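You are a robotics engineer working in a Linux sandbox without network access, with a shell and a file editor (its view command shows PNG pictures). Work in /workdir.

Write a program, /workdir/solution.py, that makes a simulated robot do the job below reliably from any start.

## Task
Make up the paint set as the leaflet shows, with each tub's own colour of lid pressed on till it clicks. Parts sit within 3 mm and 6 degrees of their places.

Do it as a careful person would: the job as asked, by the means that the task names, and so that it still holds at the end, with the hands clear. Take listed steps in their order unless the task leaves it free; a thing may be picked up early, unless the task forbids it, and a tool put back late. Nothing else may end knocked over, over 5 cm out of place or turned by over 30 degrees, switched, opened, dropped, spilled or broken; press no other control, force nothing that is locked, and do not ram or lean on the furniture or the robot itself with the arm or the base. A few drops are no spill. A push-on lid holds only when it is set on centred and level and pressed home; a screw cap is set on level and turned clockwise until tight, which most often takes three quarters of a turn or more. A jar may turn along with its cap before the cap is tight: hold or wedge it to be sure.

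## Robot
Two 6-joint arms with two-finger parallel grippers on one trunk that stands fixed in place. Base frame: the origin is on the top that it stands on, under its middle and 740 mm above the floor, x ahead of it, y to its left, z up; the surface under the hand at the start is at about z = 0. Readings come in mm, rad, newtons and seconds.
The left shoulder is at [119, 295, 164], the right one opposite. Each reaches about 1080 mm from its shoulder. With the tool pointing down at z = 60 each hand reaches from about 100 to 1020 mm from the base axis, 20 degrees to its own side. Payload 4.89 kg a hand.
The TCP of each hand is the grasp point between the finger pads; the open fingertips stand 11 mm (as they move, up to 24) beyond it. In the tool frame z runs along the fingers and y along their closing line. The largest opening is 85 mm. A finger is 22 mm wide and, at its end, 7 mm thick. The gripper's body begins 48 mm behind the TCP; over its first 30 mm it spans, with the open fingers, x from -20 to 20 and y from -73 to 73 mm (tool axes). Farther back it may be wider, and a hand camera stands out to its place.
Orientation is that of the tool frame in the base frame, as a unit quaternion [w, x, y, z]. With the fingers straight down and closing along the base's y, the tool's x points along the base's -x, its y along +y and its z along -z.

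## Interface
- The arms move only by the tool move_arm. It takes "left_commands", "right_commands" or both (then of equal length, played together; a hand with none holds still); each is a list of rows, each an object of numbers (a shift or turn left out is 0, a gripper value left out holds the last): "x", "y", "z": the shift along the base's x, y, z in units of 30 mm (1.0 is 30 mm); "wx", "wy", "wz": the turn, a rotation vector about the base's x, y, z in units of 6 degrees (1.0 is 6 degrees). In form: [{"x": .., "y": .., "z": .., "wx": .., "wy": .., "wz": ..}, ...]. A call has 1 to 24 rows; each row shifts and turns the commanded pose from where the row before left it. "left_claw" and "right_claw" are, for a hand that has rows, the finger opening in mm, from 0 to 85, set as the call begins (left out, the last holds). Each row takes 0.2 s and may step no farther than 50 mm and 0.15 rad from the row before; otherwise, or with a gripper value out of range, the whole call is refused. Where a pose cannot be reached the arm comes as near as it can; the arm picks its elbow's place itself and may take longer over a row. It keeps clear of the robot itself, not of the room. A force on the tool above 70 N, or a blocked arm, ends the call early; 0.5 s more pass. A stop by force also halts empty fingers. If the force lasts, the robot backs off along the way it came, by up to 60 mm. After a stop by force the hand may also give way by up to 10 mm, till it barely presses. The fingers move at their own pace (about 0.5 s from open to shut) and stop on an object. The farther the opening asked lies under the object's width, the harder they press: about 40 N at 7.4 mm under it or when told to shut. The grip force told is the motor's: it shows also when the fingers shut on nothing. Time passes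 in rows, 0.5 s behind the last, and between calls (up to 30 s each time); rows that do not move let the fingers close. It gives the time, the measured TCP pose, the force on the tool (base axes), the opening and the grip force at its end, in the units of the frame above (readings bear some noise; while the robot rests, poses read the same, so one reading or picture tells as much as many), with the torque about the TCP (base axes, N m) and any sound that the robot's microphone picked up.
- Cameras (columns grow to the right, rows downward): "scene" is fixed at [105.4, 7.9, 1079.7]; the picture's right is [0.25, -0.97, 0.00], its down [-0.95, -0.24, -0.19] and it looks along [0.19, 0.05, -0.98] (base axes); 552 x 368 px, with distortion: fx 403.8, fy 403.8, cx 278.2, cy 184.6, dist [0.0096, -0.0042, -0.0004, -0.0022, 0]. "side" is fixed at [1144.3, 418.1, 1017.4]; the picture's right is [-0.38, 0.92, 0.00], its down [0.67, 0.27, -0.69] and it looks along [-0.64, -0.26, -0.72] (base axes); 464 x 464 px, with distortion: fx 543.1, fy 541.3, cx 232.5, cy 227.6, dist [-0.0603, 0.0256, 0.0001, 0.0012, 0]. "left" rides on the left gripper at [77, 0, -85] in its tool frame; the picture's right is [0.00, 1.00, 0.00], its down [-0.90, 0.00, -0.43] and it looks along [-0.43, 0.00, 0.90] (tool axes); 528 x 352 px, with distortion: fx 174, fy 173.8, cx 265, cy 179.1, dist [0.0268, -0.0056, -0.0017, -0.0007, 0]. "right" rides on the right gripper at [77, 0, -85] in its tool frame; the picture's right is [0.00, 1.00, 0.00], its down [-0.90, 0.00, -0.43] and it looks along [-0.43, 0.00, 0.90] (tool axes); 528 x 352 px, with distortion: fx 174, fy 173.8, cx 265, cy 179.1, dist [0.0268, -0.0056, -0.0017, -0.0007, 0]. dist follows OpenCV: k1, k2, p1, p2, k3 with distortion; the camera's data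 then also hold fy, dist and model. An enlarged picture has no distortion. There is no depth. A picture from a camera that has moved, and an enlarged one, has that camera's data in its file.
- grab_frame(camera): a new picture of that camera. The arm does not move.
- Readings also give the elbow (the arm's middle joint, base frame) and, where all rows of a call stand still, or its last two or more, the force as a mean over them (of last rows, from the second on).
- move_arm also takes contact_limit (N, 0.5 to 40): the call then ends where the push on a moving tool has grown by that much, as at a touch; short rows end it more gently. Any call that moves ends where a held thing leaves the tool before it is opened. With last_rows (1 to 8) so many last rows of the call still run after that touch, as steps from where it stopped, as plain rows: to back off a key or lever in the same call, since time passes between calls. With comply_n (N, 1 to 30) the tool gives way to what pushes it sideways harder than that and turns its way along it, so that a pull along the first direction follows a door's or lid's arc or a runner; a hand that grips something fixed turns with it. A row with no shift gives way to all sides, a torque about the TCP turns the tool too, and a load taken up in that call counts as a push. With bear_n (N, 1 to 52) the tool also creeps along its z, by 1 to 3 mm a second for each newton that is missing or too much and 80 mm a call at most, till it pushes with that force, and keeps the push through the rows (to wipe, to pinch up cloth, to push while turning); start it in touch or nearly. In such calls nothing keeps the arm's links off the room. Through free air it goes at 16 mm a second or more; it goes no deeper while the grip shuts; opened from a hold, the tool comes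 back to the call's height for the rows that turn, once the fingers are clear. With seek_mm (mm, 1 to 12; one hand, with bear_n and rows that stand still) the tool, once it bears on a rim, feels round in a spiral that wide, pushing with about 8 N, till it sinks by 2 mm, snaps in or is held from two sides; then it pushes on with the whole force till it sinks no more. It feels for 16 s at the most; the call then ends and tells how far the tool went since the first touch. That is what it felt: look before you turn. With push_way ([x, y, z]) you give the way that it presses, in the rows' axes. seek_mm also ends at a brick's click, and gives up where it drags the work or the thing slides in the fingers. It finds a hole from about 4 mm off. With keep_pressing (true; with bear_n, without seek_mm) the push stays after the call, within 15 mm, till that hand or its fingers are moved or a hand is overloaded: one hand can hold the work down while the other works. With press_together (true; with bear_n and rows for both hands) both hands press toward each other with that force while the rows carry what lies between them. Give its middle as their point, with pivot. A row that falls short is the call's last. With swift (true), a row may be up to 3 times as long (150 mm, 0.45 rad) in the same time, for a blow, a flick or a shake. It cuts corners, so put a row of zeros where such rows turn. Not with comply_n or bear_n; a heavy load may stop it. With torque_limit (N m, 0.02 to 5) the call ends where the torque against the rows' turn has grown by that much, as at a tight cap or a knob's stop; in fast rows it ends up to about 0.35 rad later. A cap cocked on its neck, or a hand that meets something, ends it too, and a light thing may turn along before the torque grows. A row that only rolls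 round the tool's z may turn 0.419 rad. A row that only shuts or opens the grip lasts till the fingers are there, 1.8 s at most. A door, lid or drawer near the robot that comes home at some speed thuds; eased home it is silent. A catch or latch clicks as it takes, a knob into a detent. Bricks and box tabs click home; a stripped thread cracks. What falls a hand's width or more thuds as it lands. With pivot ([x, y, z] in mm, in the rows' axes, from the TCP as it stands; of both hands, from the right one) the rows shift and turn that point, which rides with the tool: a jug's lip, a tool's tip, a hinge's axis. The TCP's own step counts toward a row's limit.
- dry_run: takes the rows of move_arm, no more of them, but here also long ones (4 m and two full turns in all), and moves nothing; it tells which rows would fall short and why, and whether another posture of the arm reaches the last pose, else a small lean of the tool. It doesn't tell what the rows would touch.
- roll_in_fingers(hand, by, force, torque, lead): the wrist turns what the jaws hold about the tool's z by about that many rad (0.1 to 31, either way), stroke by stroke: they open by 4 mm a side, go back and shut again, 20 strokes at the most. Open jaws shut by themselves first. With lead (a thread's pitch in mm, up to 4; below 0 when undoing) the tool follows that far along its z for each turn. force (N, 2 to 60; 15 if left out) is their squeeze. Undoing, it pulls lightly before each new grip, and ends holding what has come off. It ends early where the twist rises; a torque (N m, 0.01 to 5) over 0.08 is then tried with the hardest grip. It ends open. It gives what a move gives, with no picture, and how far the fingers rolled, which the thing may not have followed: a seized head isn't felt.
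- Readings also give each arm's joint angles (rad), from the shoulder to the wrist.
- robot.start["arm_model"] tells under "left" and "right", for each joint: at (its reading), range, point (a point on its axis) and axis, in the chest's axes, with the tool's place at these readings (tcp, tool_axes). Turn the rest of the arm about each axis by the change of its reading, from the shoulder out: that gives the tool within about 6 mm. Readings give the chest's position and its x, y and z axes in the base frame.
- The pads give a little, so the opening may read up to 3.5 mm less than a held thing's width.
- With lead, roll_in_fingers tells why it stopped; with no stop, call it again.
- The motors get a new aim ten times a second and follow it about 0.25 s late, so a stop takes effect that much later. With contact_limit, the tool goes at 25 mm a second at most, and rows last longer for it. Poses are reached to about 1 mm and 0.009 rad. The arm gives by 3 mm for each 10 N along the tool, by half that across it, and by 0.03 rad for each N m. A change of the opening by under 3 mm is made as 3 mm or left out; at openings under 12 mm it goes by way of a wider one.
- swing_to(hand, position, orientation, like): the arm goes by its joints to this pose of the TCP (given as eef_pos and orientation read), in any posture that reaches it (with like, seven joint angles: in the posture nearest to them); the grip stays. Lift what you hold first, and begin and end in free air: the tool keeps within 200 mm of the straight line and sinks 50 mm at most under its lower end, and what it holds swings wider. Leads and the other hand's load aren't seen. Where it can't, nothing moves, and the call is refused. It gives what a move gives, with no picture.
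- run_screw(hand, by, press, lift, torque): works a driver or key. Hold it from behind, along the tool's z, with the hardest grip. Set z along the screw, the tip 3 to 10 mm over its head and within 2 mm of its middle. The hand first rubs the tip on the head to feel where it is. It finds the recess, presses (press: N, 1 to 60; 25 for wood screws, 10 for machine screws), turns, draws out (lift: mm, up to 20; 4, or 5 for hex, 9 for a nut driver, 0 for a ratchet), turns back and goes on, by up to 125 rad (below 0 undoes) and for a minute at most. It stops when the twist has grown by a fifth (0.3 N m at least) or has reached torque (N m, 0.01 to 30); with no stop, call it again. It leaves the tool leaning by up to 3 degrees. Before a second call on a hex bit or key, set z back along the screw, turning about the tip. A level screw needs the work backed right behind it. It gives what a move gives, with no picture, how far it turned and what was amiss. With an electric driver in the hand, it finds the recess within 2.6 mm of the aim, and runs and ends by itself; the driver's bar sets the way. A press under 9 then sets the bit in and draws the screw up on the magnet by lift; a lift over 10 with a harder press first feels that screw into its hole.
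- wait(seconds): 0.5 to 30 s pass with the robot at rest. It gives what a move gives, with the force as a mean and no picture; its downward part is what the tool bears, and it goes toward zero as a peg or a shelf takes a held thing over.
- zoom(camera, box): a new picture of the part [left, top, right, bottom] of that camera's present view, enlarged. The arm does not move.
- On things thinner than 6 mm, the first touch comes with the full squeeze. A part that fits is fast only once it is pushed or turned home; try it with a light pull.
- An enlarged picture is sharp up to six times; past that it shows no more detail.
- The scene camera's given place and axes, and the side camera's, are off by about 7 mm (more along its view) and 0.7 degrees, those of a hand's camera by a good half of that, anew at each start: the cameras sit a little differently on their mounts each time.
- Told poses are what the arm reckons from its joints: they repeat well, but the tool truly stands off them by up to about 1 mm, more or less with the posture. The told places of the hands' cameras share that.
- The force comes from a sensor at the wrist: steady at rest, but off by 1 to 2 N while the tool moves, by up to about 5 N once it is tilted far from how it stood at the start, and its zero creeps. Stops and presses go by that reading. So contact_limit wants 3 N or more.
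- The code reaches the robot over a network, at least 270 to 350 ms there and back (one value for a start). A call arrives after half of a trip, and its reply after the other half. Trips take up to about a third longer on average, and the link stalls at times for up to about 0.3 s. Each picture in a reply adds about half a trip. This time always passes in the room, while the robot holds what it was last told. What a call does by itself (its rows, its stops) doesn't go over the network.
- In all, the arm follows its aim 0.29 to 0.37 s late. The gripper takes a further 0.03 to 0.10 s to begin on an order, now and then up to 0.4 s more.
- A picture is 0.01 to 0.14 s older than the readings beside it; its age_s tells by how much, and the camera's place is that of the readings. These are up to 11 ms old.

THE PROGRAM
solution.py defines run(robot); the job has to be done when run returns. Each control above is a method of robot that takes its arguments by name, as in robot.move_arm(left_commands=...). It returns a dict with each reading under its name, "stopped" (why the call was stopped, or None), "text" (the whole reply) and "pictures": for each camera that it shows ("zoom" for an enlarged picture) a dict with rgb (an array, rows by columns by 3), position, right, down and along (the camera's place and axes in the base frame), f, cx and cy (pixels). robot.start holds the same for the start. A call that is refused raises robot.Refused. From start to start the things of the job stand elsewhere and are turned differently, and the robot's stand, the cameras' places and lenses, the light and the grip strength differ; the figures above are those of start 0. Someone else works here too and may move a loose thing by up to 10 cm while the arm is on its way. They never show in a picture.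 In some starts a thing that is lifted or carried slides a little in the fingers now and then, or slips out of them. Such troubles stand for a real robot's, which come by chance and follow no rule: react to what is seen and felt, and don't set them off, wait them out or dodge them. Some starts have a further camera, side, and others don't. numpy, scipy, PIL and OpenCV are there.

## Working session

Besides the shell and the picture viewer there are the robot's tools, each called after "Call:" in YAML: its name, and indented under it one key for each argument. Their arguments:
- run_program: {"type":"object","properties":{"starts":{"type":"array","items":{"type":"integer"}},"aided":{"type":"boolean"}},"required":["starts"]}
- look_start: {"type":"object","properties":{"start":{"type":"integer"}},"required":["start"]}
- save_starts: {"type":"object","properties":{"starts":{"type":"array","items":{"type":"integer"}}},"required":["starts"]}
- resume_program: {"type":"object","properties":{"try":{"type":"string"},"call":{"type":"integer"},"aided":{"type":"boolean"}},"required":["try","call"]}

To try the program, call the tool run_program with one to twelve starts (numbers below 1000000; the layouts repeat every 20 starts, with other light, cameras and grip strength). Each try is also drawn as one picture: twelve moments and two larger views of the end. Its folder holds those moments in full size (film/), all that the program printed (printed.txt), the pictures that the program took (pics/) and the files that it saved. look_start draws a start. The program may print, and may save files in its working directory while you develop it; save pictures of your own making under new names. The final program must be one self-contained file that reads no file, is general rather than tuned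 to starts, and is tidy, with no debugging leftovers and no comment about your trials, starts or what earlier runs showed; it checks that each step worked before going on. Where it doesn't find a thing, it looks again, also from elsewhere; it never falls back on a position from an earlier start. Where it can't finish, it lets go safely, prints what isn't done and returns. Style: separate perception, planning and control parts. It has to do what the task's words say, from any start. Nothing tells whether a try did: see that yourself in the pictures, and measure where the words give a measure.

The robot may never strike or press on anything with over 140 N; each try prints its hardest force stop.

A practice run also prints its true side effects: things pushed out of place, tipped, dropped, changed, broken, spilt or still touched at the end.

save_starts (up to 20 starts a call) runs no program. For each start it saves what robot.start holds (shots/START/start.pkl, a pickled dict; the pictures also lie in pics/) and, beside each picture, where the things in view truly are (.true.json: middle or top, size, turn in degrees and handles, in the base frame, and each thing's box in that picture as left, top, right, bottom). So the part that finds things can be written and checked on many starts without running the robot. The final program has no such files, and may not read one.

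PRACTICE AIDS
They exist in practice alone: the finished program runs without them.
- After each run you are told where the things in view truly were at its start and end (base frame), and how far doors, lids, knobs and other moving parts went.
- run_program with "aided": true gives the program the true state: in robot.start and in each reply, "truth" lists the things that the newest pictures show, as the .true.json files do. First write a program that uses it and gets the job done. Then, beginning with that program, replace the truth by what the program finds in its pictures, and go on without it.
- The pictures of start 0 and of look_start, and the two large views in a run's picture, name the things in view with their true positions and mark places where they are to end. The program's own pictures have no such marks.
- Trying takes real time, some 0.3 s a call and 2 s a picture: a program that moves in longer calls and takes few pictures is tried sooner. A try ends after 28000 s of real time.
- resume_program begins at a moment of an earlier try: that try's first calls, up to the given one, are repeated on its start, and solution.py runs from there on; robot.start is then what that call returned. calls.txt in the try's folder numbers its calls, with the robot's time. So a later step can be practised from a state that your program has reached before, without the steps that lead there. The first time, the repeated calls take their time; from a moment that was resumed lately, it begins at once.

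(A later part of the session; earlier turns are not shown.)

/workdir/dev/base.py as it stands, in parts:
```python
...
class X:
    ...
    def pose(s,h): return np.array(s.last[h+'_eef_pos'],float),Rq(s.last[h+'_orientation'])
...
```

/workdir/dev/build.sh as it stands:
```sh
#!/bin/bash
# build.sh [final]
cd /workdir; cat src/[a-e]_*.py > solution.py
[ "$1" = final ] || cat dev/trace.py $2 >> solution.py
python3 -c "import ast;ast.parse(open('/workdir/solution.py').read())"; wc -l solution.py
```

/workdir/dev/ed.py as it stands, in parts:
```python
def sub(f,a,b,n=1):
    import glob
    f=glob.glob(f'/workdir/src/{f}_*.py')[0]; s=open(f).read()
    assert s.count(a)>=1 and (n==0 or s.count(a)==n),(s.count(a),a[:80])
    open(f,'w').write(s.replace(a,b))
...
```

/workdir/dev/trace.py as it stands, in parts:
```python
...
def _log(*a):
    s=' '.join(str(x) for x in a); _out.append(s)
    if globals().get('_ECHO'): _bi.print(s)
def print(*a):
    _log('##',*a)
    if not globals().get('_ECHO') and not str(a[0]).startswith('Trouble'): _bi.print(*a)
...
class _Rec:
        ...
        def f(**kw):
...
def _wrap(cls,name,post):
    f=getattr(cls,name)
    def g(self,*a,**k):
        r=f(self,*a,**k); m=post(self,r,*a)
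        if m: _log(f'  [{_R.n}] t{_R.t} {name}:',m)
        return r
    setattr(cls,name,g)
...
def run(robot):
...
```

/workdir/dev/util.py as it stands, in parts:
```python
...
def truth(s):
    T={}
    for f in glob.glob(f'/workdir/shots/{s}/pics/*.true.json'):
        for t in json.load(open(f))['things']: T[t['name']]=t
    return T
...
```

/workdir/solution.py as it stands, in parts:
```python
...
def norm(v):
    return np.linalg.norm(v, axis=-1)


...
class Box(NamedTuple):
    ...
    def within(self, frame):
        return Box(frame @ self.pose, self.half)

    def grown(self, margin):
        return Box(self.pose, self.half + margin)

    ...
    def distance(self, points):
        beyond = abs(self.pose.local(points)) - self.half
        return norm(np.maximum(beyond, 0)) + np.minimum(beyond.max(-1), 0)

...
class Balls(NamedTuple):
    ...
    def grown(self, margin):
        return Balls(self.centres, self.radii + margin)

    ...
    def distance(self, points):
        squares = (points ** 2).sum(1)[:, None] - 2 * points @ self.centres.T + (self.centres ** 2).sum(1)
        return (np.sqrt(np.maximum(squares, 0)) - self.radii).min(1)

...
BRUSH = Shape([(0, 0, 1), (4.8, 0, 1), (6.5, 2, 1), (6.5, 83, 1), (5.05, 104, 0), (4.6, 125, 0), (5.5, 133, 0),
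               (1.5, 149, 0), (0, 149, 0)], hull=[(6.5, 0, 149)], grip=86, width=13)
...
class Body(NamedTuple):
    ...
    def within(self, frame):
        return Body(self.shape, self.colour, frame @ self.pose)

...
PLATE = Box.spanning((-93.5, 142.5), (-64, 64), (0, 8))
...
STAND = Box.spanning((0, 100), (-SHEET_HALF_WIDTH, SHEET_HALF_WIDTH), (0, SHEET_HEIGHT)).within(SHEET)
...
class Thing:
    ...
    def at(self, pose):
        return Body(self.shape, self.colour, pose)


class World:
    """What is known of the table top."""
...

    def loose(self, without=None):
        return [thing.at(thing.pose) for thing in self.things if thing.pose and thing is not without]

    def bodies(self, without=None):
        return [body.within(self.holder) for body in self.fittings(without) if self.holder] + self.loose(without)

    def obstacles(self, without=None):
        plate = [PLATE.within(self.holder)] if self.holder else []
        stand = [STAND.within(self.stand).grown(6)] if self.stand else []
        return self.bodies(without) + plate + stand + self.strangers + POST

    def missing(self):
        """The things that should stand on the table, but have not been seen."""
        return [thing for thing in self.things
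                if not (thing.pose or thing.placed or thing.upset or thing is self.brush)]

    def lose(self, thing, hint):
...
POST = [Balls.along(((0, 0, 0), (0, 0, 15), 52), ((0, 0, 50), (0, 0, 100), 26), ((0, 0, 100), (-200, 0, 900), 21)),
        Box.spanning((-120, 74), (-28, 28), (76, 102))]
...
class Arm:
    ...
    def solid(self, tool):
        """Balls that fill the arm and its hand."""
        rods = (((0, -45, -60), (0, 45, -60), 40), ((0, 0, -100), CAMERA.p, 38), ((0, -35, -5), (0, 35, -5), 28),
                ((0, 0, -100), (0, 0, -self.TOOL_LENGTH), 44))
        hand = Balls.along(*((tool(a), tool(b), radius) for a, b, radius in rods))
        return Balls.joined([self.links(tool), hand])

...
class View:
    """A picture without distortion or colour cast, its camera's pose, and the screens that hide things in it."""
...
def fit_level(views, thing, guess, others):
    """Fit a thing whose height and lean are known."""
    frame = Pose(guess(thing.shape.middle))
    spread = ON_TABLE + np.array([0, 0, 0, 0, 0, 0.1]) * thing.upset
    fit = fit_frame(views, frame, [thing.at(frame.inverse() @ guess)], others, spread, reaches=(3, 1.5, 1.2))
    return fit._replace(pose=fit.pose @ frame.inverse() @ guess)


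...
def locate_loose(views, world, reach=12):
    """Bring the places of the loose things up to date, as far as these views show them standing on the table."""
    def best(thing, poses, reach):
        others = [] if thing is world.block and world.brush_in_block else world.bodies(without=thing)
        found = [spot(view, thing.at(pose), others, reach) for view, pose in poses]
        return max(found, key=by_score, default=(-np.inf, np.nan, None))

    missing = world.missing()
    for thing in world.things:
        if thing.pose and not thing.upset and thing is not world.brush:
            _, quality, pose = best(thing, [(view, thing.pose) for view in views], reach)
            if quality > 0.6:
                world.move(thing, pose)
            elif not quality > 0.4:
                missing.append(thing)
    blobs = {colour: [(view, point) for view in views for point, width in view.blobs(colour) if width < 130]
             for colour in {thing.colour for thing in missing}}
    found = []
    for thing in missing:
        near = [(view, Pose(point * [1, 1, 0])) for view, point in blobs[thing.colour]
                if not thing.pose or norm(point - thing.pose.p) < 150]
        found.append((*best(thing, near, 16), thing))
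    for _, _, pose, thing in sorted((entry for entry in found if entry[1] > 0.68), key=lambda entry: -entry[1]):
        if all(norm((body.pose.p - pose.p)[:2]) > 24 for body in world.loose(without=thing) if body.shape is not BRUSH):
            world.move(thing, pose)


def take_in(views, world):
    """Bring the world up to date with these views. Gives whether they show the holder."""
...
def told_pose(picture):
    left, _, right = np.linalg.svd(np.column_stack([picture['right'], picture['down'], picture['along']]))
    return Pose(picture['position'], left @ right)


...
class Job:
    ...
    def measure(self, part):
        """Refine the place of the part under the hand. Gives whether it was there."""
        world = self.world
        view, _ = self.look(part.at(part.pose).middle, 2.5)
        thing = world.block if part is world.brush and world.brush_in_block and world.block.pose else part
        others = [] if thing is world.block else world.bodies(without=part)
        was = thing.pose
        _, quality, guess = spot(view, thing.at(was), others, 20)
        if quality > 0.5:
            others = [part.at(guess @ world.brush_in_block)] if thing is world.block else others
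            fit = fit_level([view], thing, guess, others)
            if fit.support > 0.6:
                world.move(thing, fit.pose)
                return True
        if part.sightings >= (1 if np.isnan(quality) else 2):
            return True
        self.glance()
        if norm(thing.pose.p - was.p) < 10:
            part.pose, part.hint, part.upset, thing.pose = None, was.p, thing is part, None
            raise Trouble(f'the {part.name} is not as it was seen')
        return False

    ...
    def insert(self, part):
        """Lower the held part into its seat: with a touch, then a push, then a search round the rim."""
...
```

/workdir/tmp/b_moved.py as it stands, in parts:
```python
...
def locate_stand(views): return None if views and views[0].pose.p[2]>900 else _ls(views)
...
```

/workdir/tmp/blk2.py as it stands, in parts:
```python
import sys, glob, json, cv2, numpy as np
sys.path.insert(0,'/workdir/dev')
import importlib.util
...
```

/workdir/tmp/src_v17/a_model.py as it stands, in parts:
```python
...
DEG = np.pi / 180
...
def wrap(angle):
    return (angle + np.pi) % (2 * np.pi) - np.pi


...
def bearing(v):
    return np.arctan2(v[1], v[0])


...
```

```bash
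cd /workdir && cat dev/ed.py && cat > tmp/e1.py <<'EOF'
import sys; sys.path.insert(0,'/workdir/dev')
from ed import sub, cut
sub('a', '''    def loose(self, without=None):
        return [thing.at(thing.pose) for thing in self.things if thing.pose and thing is not without]
''', '''    def loose(self, without=None):
        """All that lies on the table. The brush counts as part of the block that it stands in."""
        left_out = (without, self.brush) if without is self.block and self.brush_in_block else (without,)
        return [thing.at(thing.pose) for thing in self.things if thing.pose and thing not in left_out]

    def plate(self):
        return [PLATE.within(self.holder)] if self.holder else []
''')
sub('a', '''        plate = [PLATE.within(self.holder)] if self.holder else []
        stand = [STAND.within(self.stand).grown(6)] if self.stand else []
        return self.bodies(without) + plate + stand + self.strangers + POST
''', '''        stand = [STAND.within(self.stand).grown(6)] if self.stand else []
        return self.bodies(without) + self.plate() + stand + self.strangers + POST

    def has_room(self, thing, pose):
        """Whether the thing can stand on the table there, give or take the error of a rough place."""
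        foot, radius = pose([4 * Z]), thing.shape.r.max()
        return all(solid.distance(foot)[0] > radius - 9 for solid in self.loose(without=thing) + self.plate())
''')
sub('b', '''    """Bring the places of the loose things up to date, as far as these views show them standing on the table."""
    def best(thing, poses, reach):
        others = [] if thing is world.block and world.brush_in_block else world.bodies(without=thing)
''', '''    """Bring the places of the loose things up to date, as far as these views show them standing on the table.

    A thing whose place is hidden stays; one that does not show at its place is looked for round about.
    """
    def best(thing, poses, reach):
        others = world.bodies(without=thing)
''')
sub('b', '''            elif not quality > 0.4:
''', '''            elif not np.isnan(quality):
''')
sub('b', '''        if all(norm((body.pose.p - pose.p)[:2]) > 24 for body in world.loose(without=thing) if body.shape is not BRUSH):
''', '''        if world.has_room(thing, pose):
''')
sub('e', '''        others = [] if thing is world.block else world.bodies(without=part)
        was = thing.pose
''', '''        others, was = world.bodies(without=thing), thing.pose
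''')
sub('e', '''            others = [part.at(guess @ world.brush_in_block)] if thing is world.block else others
            fit = fit_level([view], thing, guess, others)
''', '''            brush = [part.at(guess @ world.brush_in_block)] if thing is world.block else []
            fit = fit_level([view], thing, guess, others + brush)
''')
EOF
python tmp/e1.py && dev/build.sh final && cp solution.py tmp/sol_new.py && cat > tmp/surv.py <<'EOF'
import sys, glob, json, cv2, numpy as np, importlib.util
from multiprocessing import Pool
def mod(path,name):
    spec=importlib.util.spec_from_file_location(name,path); S=importlib.util.module_from_spec(spec); sys.modules[name]=S; spec.loader.exec_module(S); return S
A,B=mod('/workdir/tmp/solution_021.py','old'),mod('/workdir/solution.py','new')
def load(f):
    j=json.load(open(f[:-4]+'.json')); j['rgb']=cv2.imread(f)[...,::-1].copy(); return j
def one(run):
    fs=sorted(glob.glob(run+'/pics/*.png'))
    i=[k for k,f in enumerate(fs) if f.endswith('scene.png')]
    if len(i)<2 or not all(f.endswith('zoom.png') for f in fs[i[1]+1:i[1]+5]): return None
    i=i[1]; res=[]
    for S in (A,B):
        w=S.World(); p=load(fs[i]); full=S.View(p,S.told_pose(p),[]); w.stand=S.locate_stand([full])
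        scr=([S.STAND.within(w.stand).grown(4)] if w.stand else [])+S.POST
        S.take_in([S.View(load(f),full.pose,scr) for f in fs[i+1:i+5]],w)
        res.append({t.name:t.pose.p if t.pose else None for t in w.things})
    diff=[n for n in res[0] if (res[0][n] is None)!=(res[1][n] is None) or res[0][n] is not None and np.linalg.norm(res[0][n]-res[1][n])>1]
    return run[-14:],diff,[n for n in res[1] if res[1][n] is None]
with Pool(6) as P: R=[r for r in P.map(one,sorted(glob.glob('/workdir/runs/0*_start*'))) if r]
print(len(R),[r for r in R if r[1] or r[2]])
EOF
time python tmp/surv.py; python tmp/blk2.py /workdir/solution.py | grep png; cat dev/trace.py | head -70; cat tmp/b_moved.py
```

```text
def sub(f,a,b,n=1):
    import glob
    f=glob.glob(f'/workdir/src/{f}_*.py')[0]; s=open(f).read()
    assert s.count(a)>=1 and (n==0 or s.count(a)==n),(s.count(a),a[:80])
    open(f,'w').write(s.replace(a,b))
def cut(f,a,b,new):
    import glob
    f=glob.glob(f'/workdir/src/{f}_*.py')[0]; s=open(f).read()
    assert s.count(a)==1,(s.count(a),a); i=s.index(a); j=s.index(b,i+1) if b else len(s)
    open(f,'w').write(s[:i]+new+s[j:])
1920 solution.py
Still running in the background as job /tmp/bash_jobs.1000/483414bbd80e (pid 6714).
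```

```bash
nproc; uptime; ps aux --sort=-%cpu | head -8 | cut -c1-160; ls -d /workdir/runs/0*_start* | wc -l
```

```text
2
 06:59:37 up  7:12,  0 users,  load average: 9.11, 10.52, 6.46
USER       PID %CPU %MEM    VSZ   RSS TTY      STAT START   TIME COMMAND
root      3910  0.6  0.0      0     0 ?        I    04:03   1:09 [kdamond.0]
root         1  0.5  0.3  66972 13988 ?        S<Ll Dec25   2:19 /process_api --firecracker-init --addr 0.0.0.0:2024 --max-ws-buffer-size 32768 --block-local-co
root      6230  0.0  0.0      0     0 ?        I    06:33   0:00 [kworker/1:1-virtio_vsock]
root        43  0.0  0.0      0     0 ?        SN   Dec25   0:08 [khugepaged]
root      6342  0.0  0.0      0     0 ?        I    06:43   0:00 [kworker/0:0-events]
70
```

```bash
sleep 15; cat /tmp/bash_jobs.1000/483414bbd80e/stdout; cat /tmp/bash_jobs.1000/483414bbd80e/stderr
```

```text
def sub(f,a,b,n=1):
    import glob
    f=glob.glob(f'/workdir/src/{f}_*.py')[0]; s=open(f).read()
    assert s.count(a)>=1 and (n==0 or s.count(a)==n),(s.count(a),a[:80])
    open(f,'w').write(s.replace(a,b))
def cut(f,a,b,new):
    import glob
    f=glob.glob(f'/workdir/src/{f}_*.py')[0]; s=open(f).read()
    assert s.count(a)==1,(s.count(a),a); i=s.index(a); j=s.index(b,i+1) if b else len(s)
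    open(f,'w').write(s[:i]+new+s[j:])
1920 solution.py
62 [('uns/009_start1', [], ['yellow tub', 'orange tub']), ('ns/013_start23', [], ['purple tub']), ('ns/021_start13', [], ['blue tub'])]
055_right.png [-inf  nan] [399.  14.   0.]
078_right.png [-2309461.81         nan] [399.  14.   0.]
101_right.png [5.04386e+03 9.40000e-01] [402.  10.   0.]
122_right.png [-inf  nan] [402.  10.   0.]
144_right.png [-2309461.81         nan] [402.  10.   0.]
165_right.png [-2309461.81         nan] [402.  10.   0.]
186_right.png [4.38567e+03 9.40000e-01] [400.  10.   0.]
208_right.png [4.93532e+03 9.80000e-01] [403.  10.   0.]
228_right.png [-inf  nan] [403.  10.   0.]
250_right.png [5.28174e+03 9.60000e-01] [403.  10.   0.]
270_right.png [-inf  nan] [403.  10.   0.]
291_right.png [1.55889e+03 9.50000e-01] [403.  11.   0.]
313_right.png [3.67435e+03 9.30000e-01] [401.  10.   0.]
317_right.png [3.79676e+03 9.50000e-01] [402.  11.   0.]
320_right.png [3.66512e+03 9.40000e-01] [401.  10.   0.]
323_right.png [3.54733e+03 9.60000e-01] [399.  10.   0.]


# ---- development tracing (not part of the final program) ----
import pickle as _pk, time as _tm, traceback as _tb, builtins as _bi
_out=[]; _rec=[]
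def _log(*a):
    s=' '.join(str(x) for x in a); _out.append(s)
    if globals().get('_ECHO'): _bi.print(s)
def print(*a):
    _log('##',*a)
    if not globals().get('_ECHO') and not str(a[0]).startswith('Trouble'): _bi.print(*a)
def _P(p): return 'None' if p is None else f"{np.round(p.p,1).tolist()} lean{np.degrees(min(p.lean,np.pi-p.lean) if p.lean>2.2 and 0 else p.lean):.0f} yaw{np.degrees(bearing(p.R[:,0])):.0f}"
_states={}
def _pl(p): return None if p is None else (p.p.tolist(),p.R.tolist())
def _up(p): return None if p is None else Pose(p[0],np.array(p[1]))
def _state(job):
    w=job.world
    return dict(holder=_pl(w.holder),stand=_pl(w.stand),bib=_pl(w.brush_in_block),shift=job.scene_shift.tolist(),active=job.hand and job.hand.side,
      things={t.name:(_pl(t.pose),None if t.hint is None else list(map(float,t.hint)),t.placed,getattr(t,'upset',False)) for t in w.parts+[w.block]},
      hands={h.side:(_pl(h.aim),h.claw,_pl(h.camera),h.calibrated,h.part and h.part.name,_pl(h.hold)) for h in job.hands.values()})
def _restore(job,s):
    w=job.world; w.holder,w.stand,w.brush_in_block,job.scene_shift=_up(s['holder']),_up(s['stand']),(BLOCK_HOLE if s['bib'] is True else _up(s['bib'] or None)),np.array(s['shift'])
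    T={t.name:t for t in w.parts+[w.block]}
    for n,(p,h,pl,up) in s['things'].items(): T[n].pose,T[n].hint,T[n].placed,T[n].upset=_up(p),None if h is None else np.array(h),pl,up
    for h in job.hands.values():
        a,h.claw,c,h.calibrated,p,ho=s['hands'][h.side]; h.aim,h.camera,h.part,h.hold=_up(a),_up(c),T.get(p),_up(ho)
        if h.side==s['active']: job.hand=h
    return T
class _Rec:
    def __init__(s,r): s._r=r; s.start=r.start; s.Refused=r.Refused; s.n=0; s.truth={}; s.t=0; s.keep('start',{},r.start)
    def keep(s,name,kw,rep):
        for t in rep.get('truth',[]): s.truth[t['name']]=t
        s.t=rep.get('t',s.t)
        c=dict(rep); c['pictures']={k:dict({a:b for a,b in v.items() if a!='rgb'},shape=np.shape(v['rgb'])) for k,v in rep.get('pictures',{}).items()}
        _rec.append((name,kw,c))
    def __getattr__(s,name):
        def f(**kw):
            if '_job' in globals(): _states[s.n]=_state(_job)
            rep=getattr(s._r,name)(**kw); s.n+=1; s.keep(name,kw,rep)
            heard=[l for l in rep['text'].splitlines() if l.startswith('heard')]
            if name=='dry_run' and 'fall short' in rep['text']: _log(f'    [{s.n}] dry',rep['text'][:130].replace('\n',' '))
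            if name=='move_arm' and (rep['stopped'] or heard or 'contact_limit' in kw or 'bear_n' in kw):
                h='left' if 'left_commands' in kw else 'right'
                _log(f'    [{s.n}] t{s.t} lim',kw.get('contact_limit'),rep[h+'_eef_pos'],'F',rep[h+'_ft_force'],'gap',rep[h+'_finger_gap'],*heard,(rep['stopped'] or '').split('; the comm')[0].split('hand): ')[-1].replace('the force on the tool changed by as much as was asked','touch')[:70])
                if 'bear_n' in kw: _log('      SEEK',[l for l in rep['text'].splitlines() if 'first touch' in l])
            elif heard: _log(f'    [{s.n}]',*heard)
            return rep
        return f
def _true(job,part):
    n=part.name.replace(' tub',' paint tub').replace(' lid',' tub lid'); n='chubby brush' if n=='brush' else n
    t=job.link.robot.truth.get(n); return f"TRUE {t['centre']} tilt{t['tilt']} z{t['foot_top_z']}" if t else ''
def _wrap(cls,name,post):
    f=getattr(cls,name)
    def g(self,*a,**k):
        r=f(self,*a,**k); m=post(self,r,*a)
        if m: _log(f'  [{_R.n}] t{_R.t} {name}:',m)
        return r
    setattr(cls,name,g)
_fits=[]
_ff=fit_frame
def fit_frame(views,guess,members,others,*a,**k):
    r=_ff(views,guess,members,others,*a,**k); _fits.append((_R.n,views,r,members,others))
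    if not globals().get('_ECHO'): del _fits[:-3]
    return r
def _sup(): r=_fits[-1][2]; return f'sup{r.support:.2f}/{sum(e.expected for e in r.edges)}'
_wrap(Job,'calibrate',lambda s,r:f"{s.hand.side} {np.round(s.hand.camera.p-CAMERA.p,1)} {np.round(np.degrees(rotation_vector(CAMERA.R.T@s.hand.camera.R)),2)} holder {_P(s.world.holder)}")
_wrap(Job,'survey',lambda s,r:f"stand {_P(s.world.stand)}")
_wrap(Job,'prepare',lambda s,r:f"shift {s.scene_shift.round(1)} missing {[p.name for p in s.world.missing()]} strangers {[b.centres[0].round() for b in s.world.strangers]}")
_wrap(Job,'measure',lambda s,r,p:f"{p.name} {_P(p.pose)} {_sup()} {_true(s,p)}")
_wrap(Job,'examine',lambda s,r,p,h:f"{p.name} hint {h.round()} -> {_P(p.pose)} {_true(s,p)}")

_rng=None; _done=set()
def _once(k):
    if k in _done: return False
    _done.add(k); return True
def _R0(job):
    global _rng
    if _rng is None: _rng=np.random.default_rng(int(abs(job.link.robot.start['left_eef_pos'][0])*10))
    return _rng
def _displace(job,thing):
    r=_R0(job); w=job.world
    for _ in range(200):
        p=thing.pose.shifted(r.uniform(40,100)*heading(np.array(r.uniform(0,6.3))))
        obs=[o for o in w.obstacles(without=thing) if not (isinstance(o,Body) and o.shape is BRUSH and thing is w.block)]
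        if min(o.distance((p.p+10*Z)[None])[0] for o in obs)>thing.shape.size+22 and p.p[0]>130: break
    _log('   FAKE move',thing.name,(p.p-thing.pose.p).round()); _mv(w,thing,p)
def _displace_holder(job):
    r=_R0(job); w=job.world
    for _ in range(300):
        h=Pose(w.holder.p+r.uniform(40,100)*heading(np.array(r.uniform(0,6.3))),rotation(r.uniform(-0.3,0.3)*Z)@w.holder.R)
        if min([PLATE.within(h).distance(b.pose.p[None])[0]-b.shape.size for b in w.loose() if b.shape is not BRUSH]+[99])>15 and h.p[0]>150: break
    _log('   FAKE move holder',(h.p-w.holder.p).round()); w.holder=h
_ls=locate_stand
def locate_stand(views): return None if views and views[0].pose.p[2]>900 else _ls(views)
_cal=Job.calibrate
def _calibrate(self):
    if _once('cal'): _displace_holder(self)
    return _cal(self)
Job.calibrate=_calibrate
_hv=Job.hover
def _hover(self,part):
    if part.name in ('orange tub','red lid','brush') and _once('h'+part.name): _displace_holder(self)
    return _hv(self,part)
Job.hover=_hover
_ap=Job.approach
def _approach(self,part):
    if part.name in ('blue lid','red tub') and _once('a'+part.name): _displace(self,part)
    if part.name=='brush' and _once('ablock'): _displace(self,self.world.block)
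    plan=_ap(self,part)
    if part.name in ('green tub','orange lid') and _once('late'+part.name):
        was=part.pose; _displace(self,part); d=part.pose.p-was.p
        plan=plan._replace(grasp=plan.grasp.shifted(d)); self.go(plan.ready,plan.opening,height=plan.ready.p[2])
    return plan
Job.approach=_approach
_sh=Hand.shift
def _shift(self,by,step=30):
    if self.part and self.part.name=='brush' and step==15 and _once('bdrop'):
        _sh(self,14*Z,step); self.set_claw(30); self.set_claw(4) if 0 else None
        _log('   DROP brush into block'); self.follow(straight(self.aim,self.aim.shifted(85*Z),20)); self.set_claw(4); self.travel([self.aim])
    return _sh(self,by,step)
Hand.shift=_shift
_wrap(Job,'prepare',lambda s,r:f"stand {_P(s.world.stand)} TRUE {s.link.robot.truth.get('leaflet')}"[:200])

real	9m45.048s
user	17m15.305s
sys	1m58.051s
```

```bash
cd /workdir && sed -n '70,120p' dev/trace.py; cat dev/build.sh; python - <<'EOF'
import json,glob
f=sorted(glob.glob('/workdir/shots/0/pics/*scene.true.json'))[0]
d=json.load(open(f)); d=d if isinstance(d,list) else d.get('things',d)
for t in d[:2]+d[-3:]: print(t)
EOF
```

```text
_wrap(Job,'examine',lambda s,r,p,h:f"{p.name} hint {h.round()} -> {_P(p.pose)} {_true(s,p)}")
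_wrap(Job,'take',lambda s,r,p,pl:f"{p.name} {pl.arm.side} {['seat','TURN','OPEN'][pl.target]} open{pl.opening} hold {s.hand.hold.p.round(1)} pitch {np.degrees(upright_pitch(s.hand.hold)):.1f} gap {s.hand.gap}")
_wrap(Job,'measure_hold',lambda s,r,*a:f"{s.hand.hold.p.round(1)} pitch {np.degrees(upright_pitch(s.hand.hold)):.1f} {_sup()} {_true(s,s.hand.part)}")
_wrap(Job,'hover',lambda s,r,p:f"goal {r.p.round(1)} holder {s.world.holder.p[:2].round(1)} {np.degrees(bearing(s.world.holder.R[:,0])):.1f} {_sup()}")
_wrap(Job,'is_seated',lambda s,r,p,v:f"{p.name} {r} off {(s.world.holder@p.seat).local(_fits[-1][2].pose.p).round(1)} lean {np.degrees(_fits[-1][2].pose.lean):.1f} {_sup()} {_true(s,p)}")
_solves=[]
_sp=locate_upset
def locate_upset(views,world,part,hint):
    r=_sp(views,world,part,hint); others=world.bodies(without=part)
    n=part.name.replace(' tub',' paint tub').replace(' lid',' tub lid'); n='chubby brush' if n=='brush' else n
    sh=lambda b:next(k for k in ('TUB','LID','BRUSH','BLOCK','RING','SOCKET') if globals()[k] is b.shape)
    _solves.append(dict(n=_R.n,name=part.name,hint=hint,truth=_R.truth.get(n),result=_pl(r),holder=_pl(_job.world.holder),others=[(sh(b),b.colour,_pl(b.pose)) for b in others],
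        views=[dict(rgb=v.raw,f=v.f,c=v.centre,cam=_pl(v.pose),screens=[('box',_pl(s.pose),s.half) if isinstance(s,Box) else ('balls',s.centres,s.radii) for s in v.screens]) for v in views]))
    return r
_vi=View.__init__
def _vinit(self,p,*a): _vi(self,p,*a); self.raw=np.asarray(p['rgb'])
View.__init__=_vinit
_wrap(Job,'press_lid',lambda s,r,p:f"{p.name} {p.clicked}")
_wrap(Job,'set_down',lambda s,r,*a,**k:'done')
_mv=World.move
def _move(self,thing,pose):
    if thing.pose and norm(thing.pose.p-pose.p)>10: _log(f'  [{_R.n}] MOVED {thing.name} {thing.pose.p.round()} -> {pose.p.round()}')
    _mv(self,thing,pose)
World.move=_move
_run=run
def run(robot):
    global _R,_job
    _R=_Rec(robot); t=_tm.process_time()
    try:
        if '_RESUME' in globals():
            st=dict(robot.start); st['arm_model']=_RESUME['arm_model']; st['pictures']={k:dict(v,rgb=np.full(v['shape'],99,np.uint8)) for k,v in _RESUME['pictures'].items()}
            for k,v in _RESUME['readings'].items(): st.setdefault(k,v)
            _R.start=st; _R.truth.update(_RESUME['truth']); _job=Job(_R); T=_restore(_job,_RESUME['state']); _job.prepared=True
        else: _job=Job(_R); T={t.name:t for t in _job.world.parts+[_job.world.block]}
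        if '_body' in globals(): _body(_job,T)
        else: _job.run()
    except Exception as e:
        _log(_tb.format_exc())
        if globals().get('_ECHO'): raise
        _bi.print('CRASH',repr(e))
    finally:
        _log(f'END t{_R.t} calls {_R.n} cpu {_tm.process_time()-t:.0f}')
        if not globals().get('_ECHO'):
            open('trace.txt','w').write('\n'.join(_out)+'\n'); _pk.dump(_rec,open('rec.pkl','wb')); _pk.dump(_states,open('states.pkl','wb')); _pk.dump(_solves,open('solves.pkl','wb'))
#!/bin/bash
# build.sh [final]
cd /workdir; cat src/[a-e]_*.py > solution.py
[ "$1" = final ] || cat dev/trace.py $2 >> solution.py
python3 -c "import ast;ast.parse(open('/workdir/solution.py').read())"; wc -l solution.py
{'name': 'paint holder', 'centre': [357.0, 199.0, 19.0], 'size': [236.0, 128.0, 38.0], 'yaw': 1.0, 'tilt': 0, 'foot_top_z': [0.0, 38.0], 'box': [202, 108, 266, 197]}
{'name': 'red paint tub', 'centre': [303.0, 316.0, 15.0], 'size': [31.0, 31.0, 30.0], 'yaw': 59.0, 'tilt': 0, 'foot_top_z': [0.0, 30.0], 'box': [181, 153, 194, 166]}
{'name': 'purple tub lid', 'centre': [372.0, -126.0, 6.0], 'size': [34.0, 34.0, 12.0], 'yaw': -69.0, 'tilt': 0, 'foot_top_z': [0.0, 12.0], 'box': [344, 169, 358, 182]}
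{'name': 'brush block', 'centre': [491.0, -42.0, 18.0], 'size': [64.0, 64.0, 35.0], 'yaw': -88.0, 'tilt': 0, 'foot_top_z': [0.0, 35.0], 'box': [319, 114, 344, 140]}
{'name': 'leaflet', 'centre': [658.0, 141.0, 133.0], 'size': [420.0, 193.0, 265.0], 'yaw': -87.0, 'tilt': 0, 'foot_top_z': [0.0, 265.0], 'box': [199, -3, 368, 103]}
```

```bash
cd /workdir && cat > tmp/b_audit.py <<'EOF'

_ti=take_in
_worst={}
def take_in(views,world):
    r=_ti(views,world)
    if world is _job.world and _job.prepared:
        for t in world.things:
            n=t.name.replace(' tub',' paint tub').replace(' lid',' tub lid')
            tr=_R.truth.get(n)
            if t.pose and not t.upset and tr and t is not world.brush:
                e=norm(t.pose.p[:2]-tr['centre'][:2])
                if e>9: _log(f'  [{_R.n}] AUDIT {t.name} model {t.pose.p.round()} true {tr["centre"]} err {e:.0f}')
                else: _worst['thing']=max(_worst.get('thing',0),e)
        tr=_R.truth.get('paint holder')
        e=norm(world.holder(24.5*X)[:2]-tr['centre'][:2]); a=abs(wrap(bearing(world.holder.R[:,0])-tr['yaw']*DEG))/DEG
        if e>6 or a>3: _log(f'  [{_R.n}] AUDIT holder err {e:.0f} {a:.0f}')
    return r
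def _aud(s,r):
    tr=_R.truth.get('leaflet'); st=s.world.stand
    e=None if not (tr and st) else (st(96*X)[:2]-tr['centre'][:2]).round().tolist()+[round(wrap(bearing(st.R[:,0])-(tr['yaw']+90)*DEG)/DEG)]
    return f'AUDIT0 stand err {e}'
_wrap(Job,'prepare',_aud)
EOF
dev/build.sh dev tmp/b_audit.py
```

```text
2055 solution.py
```

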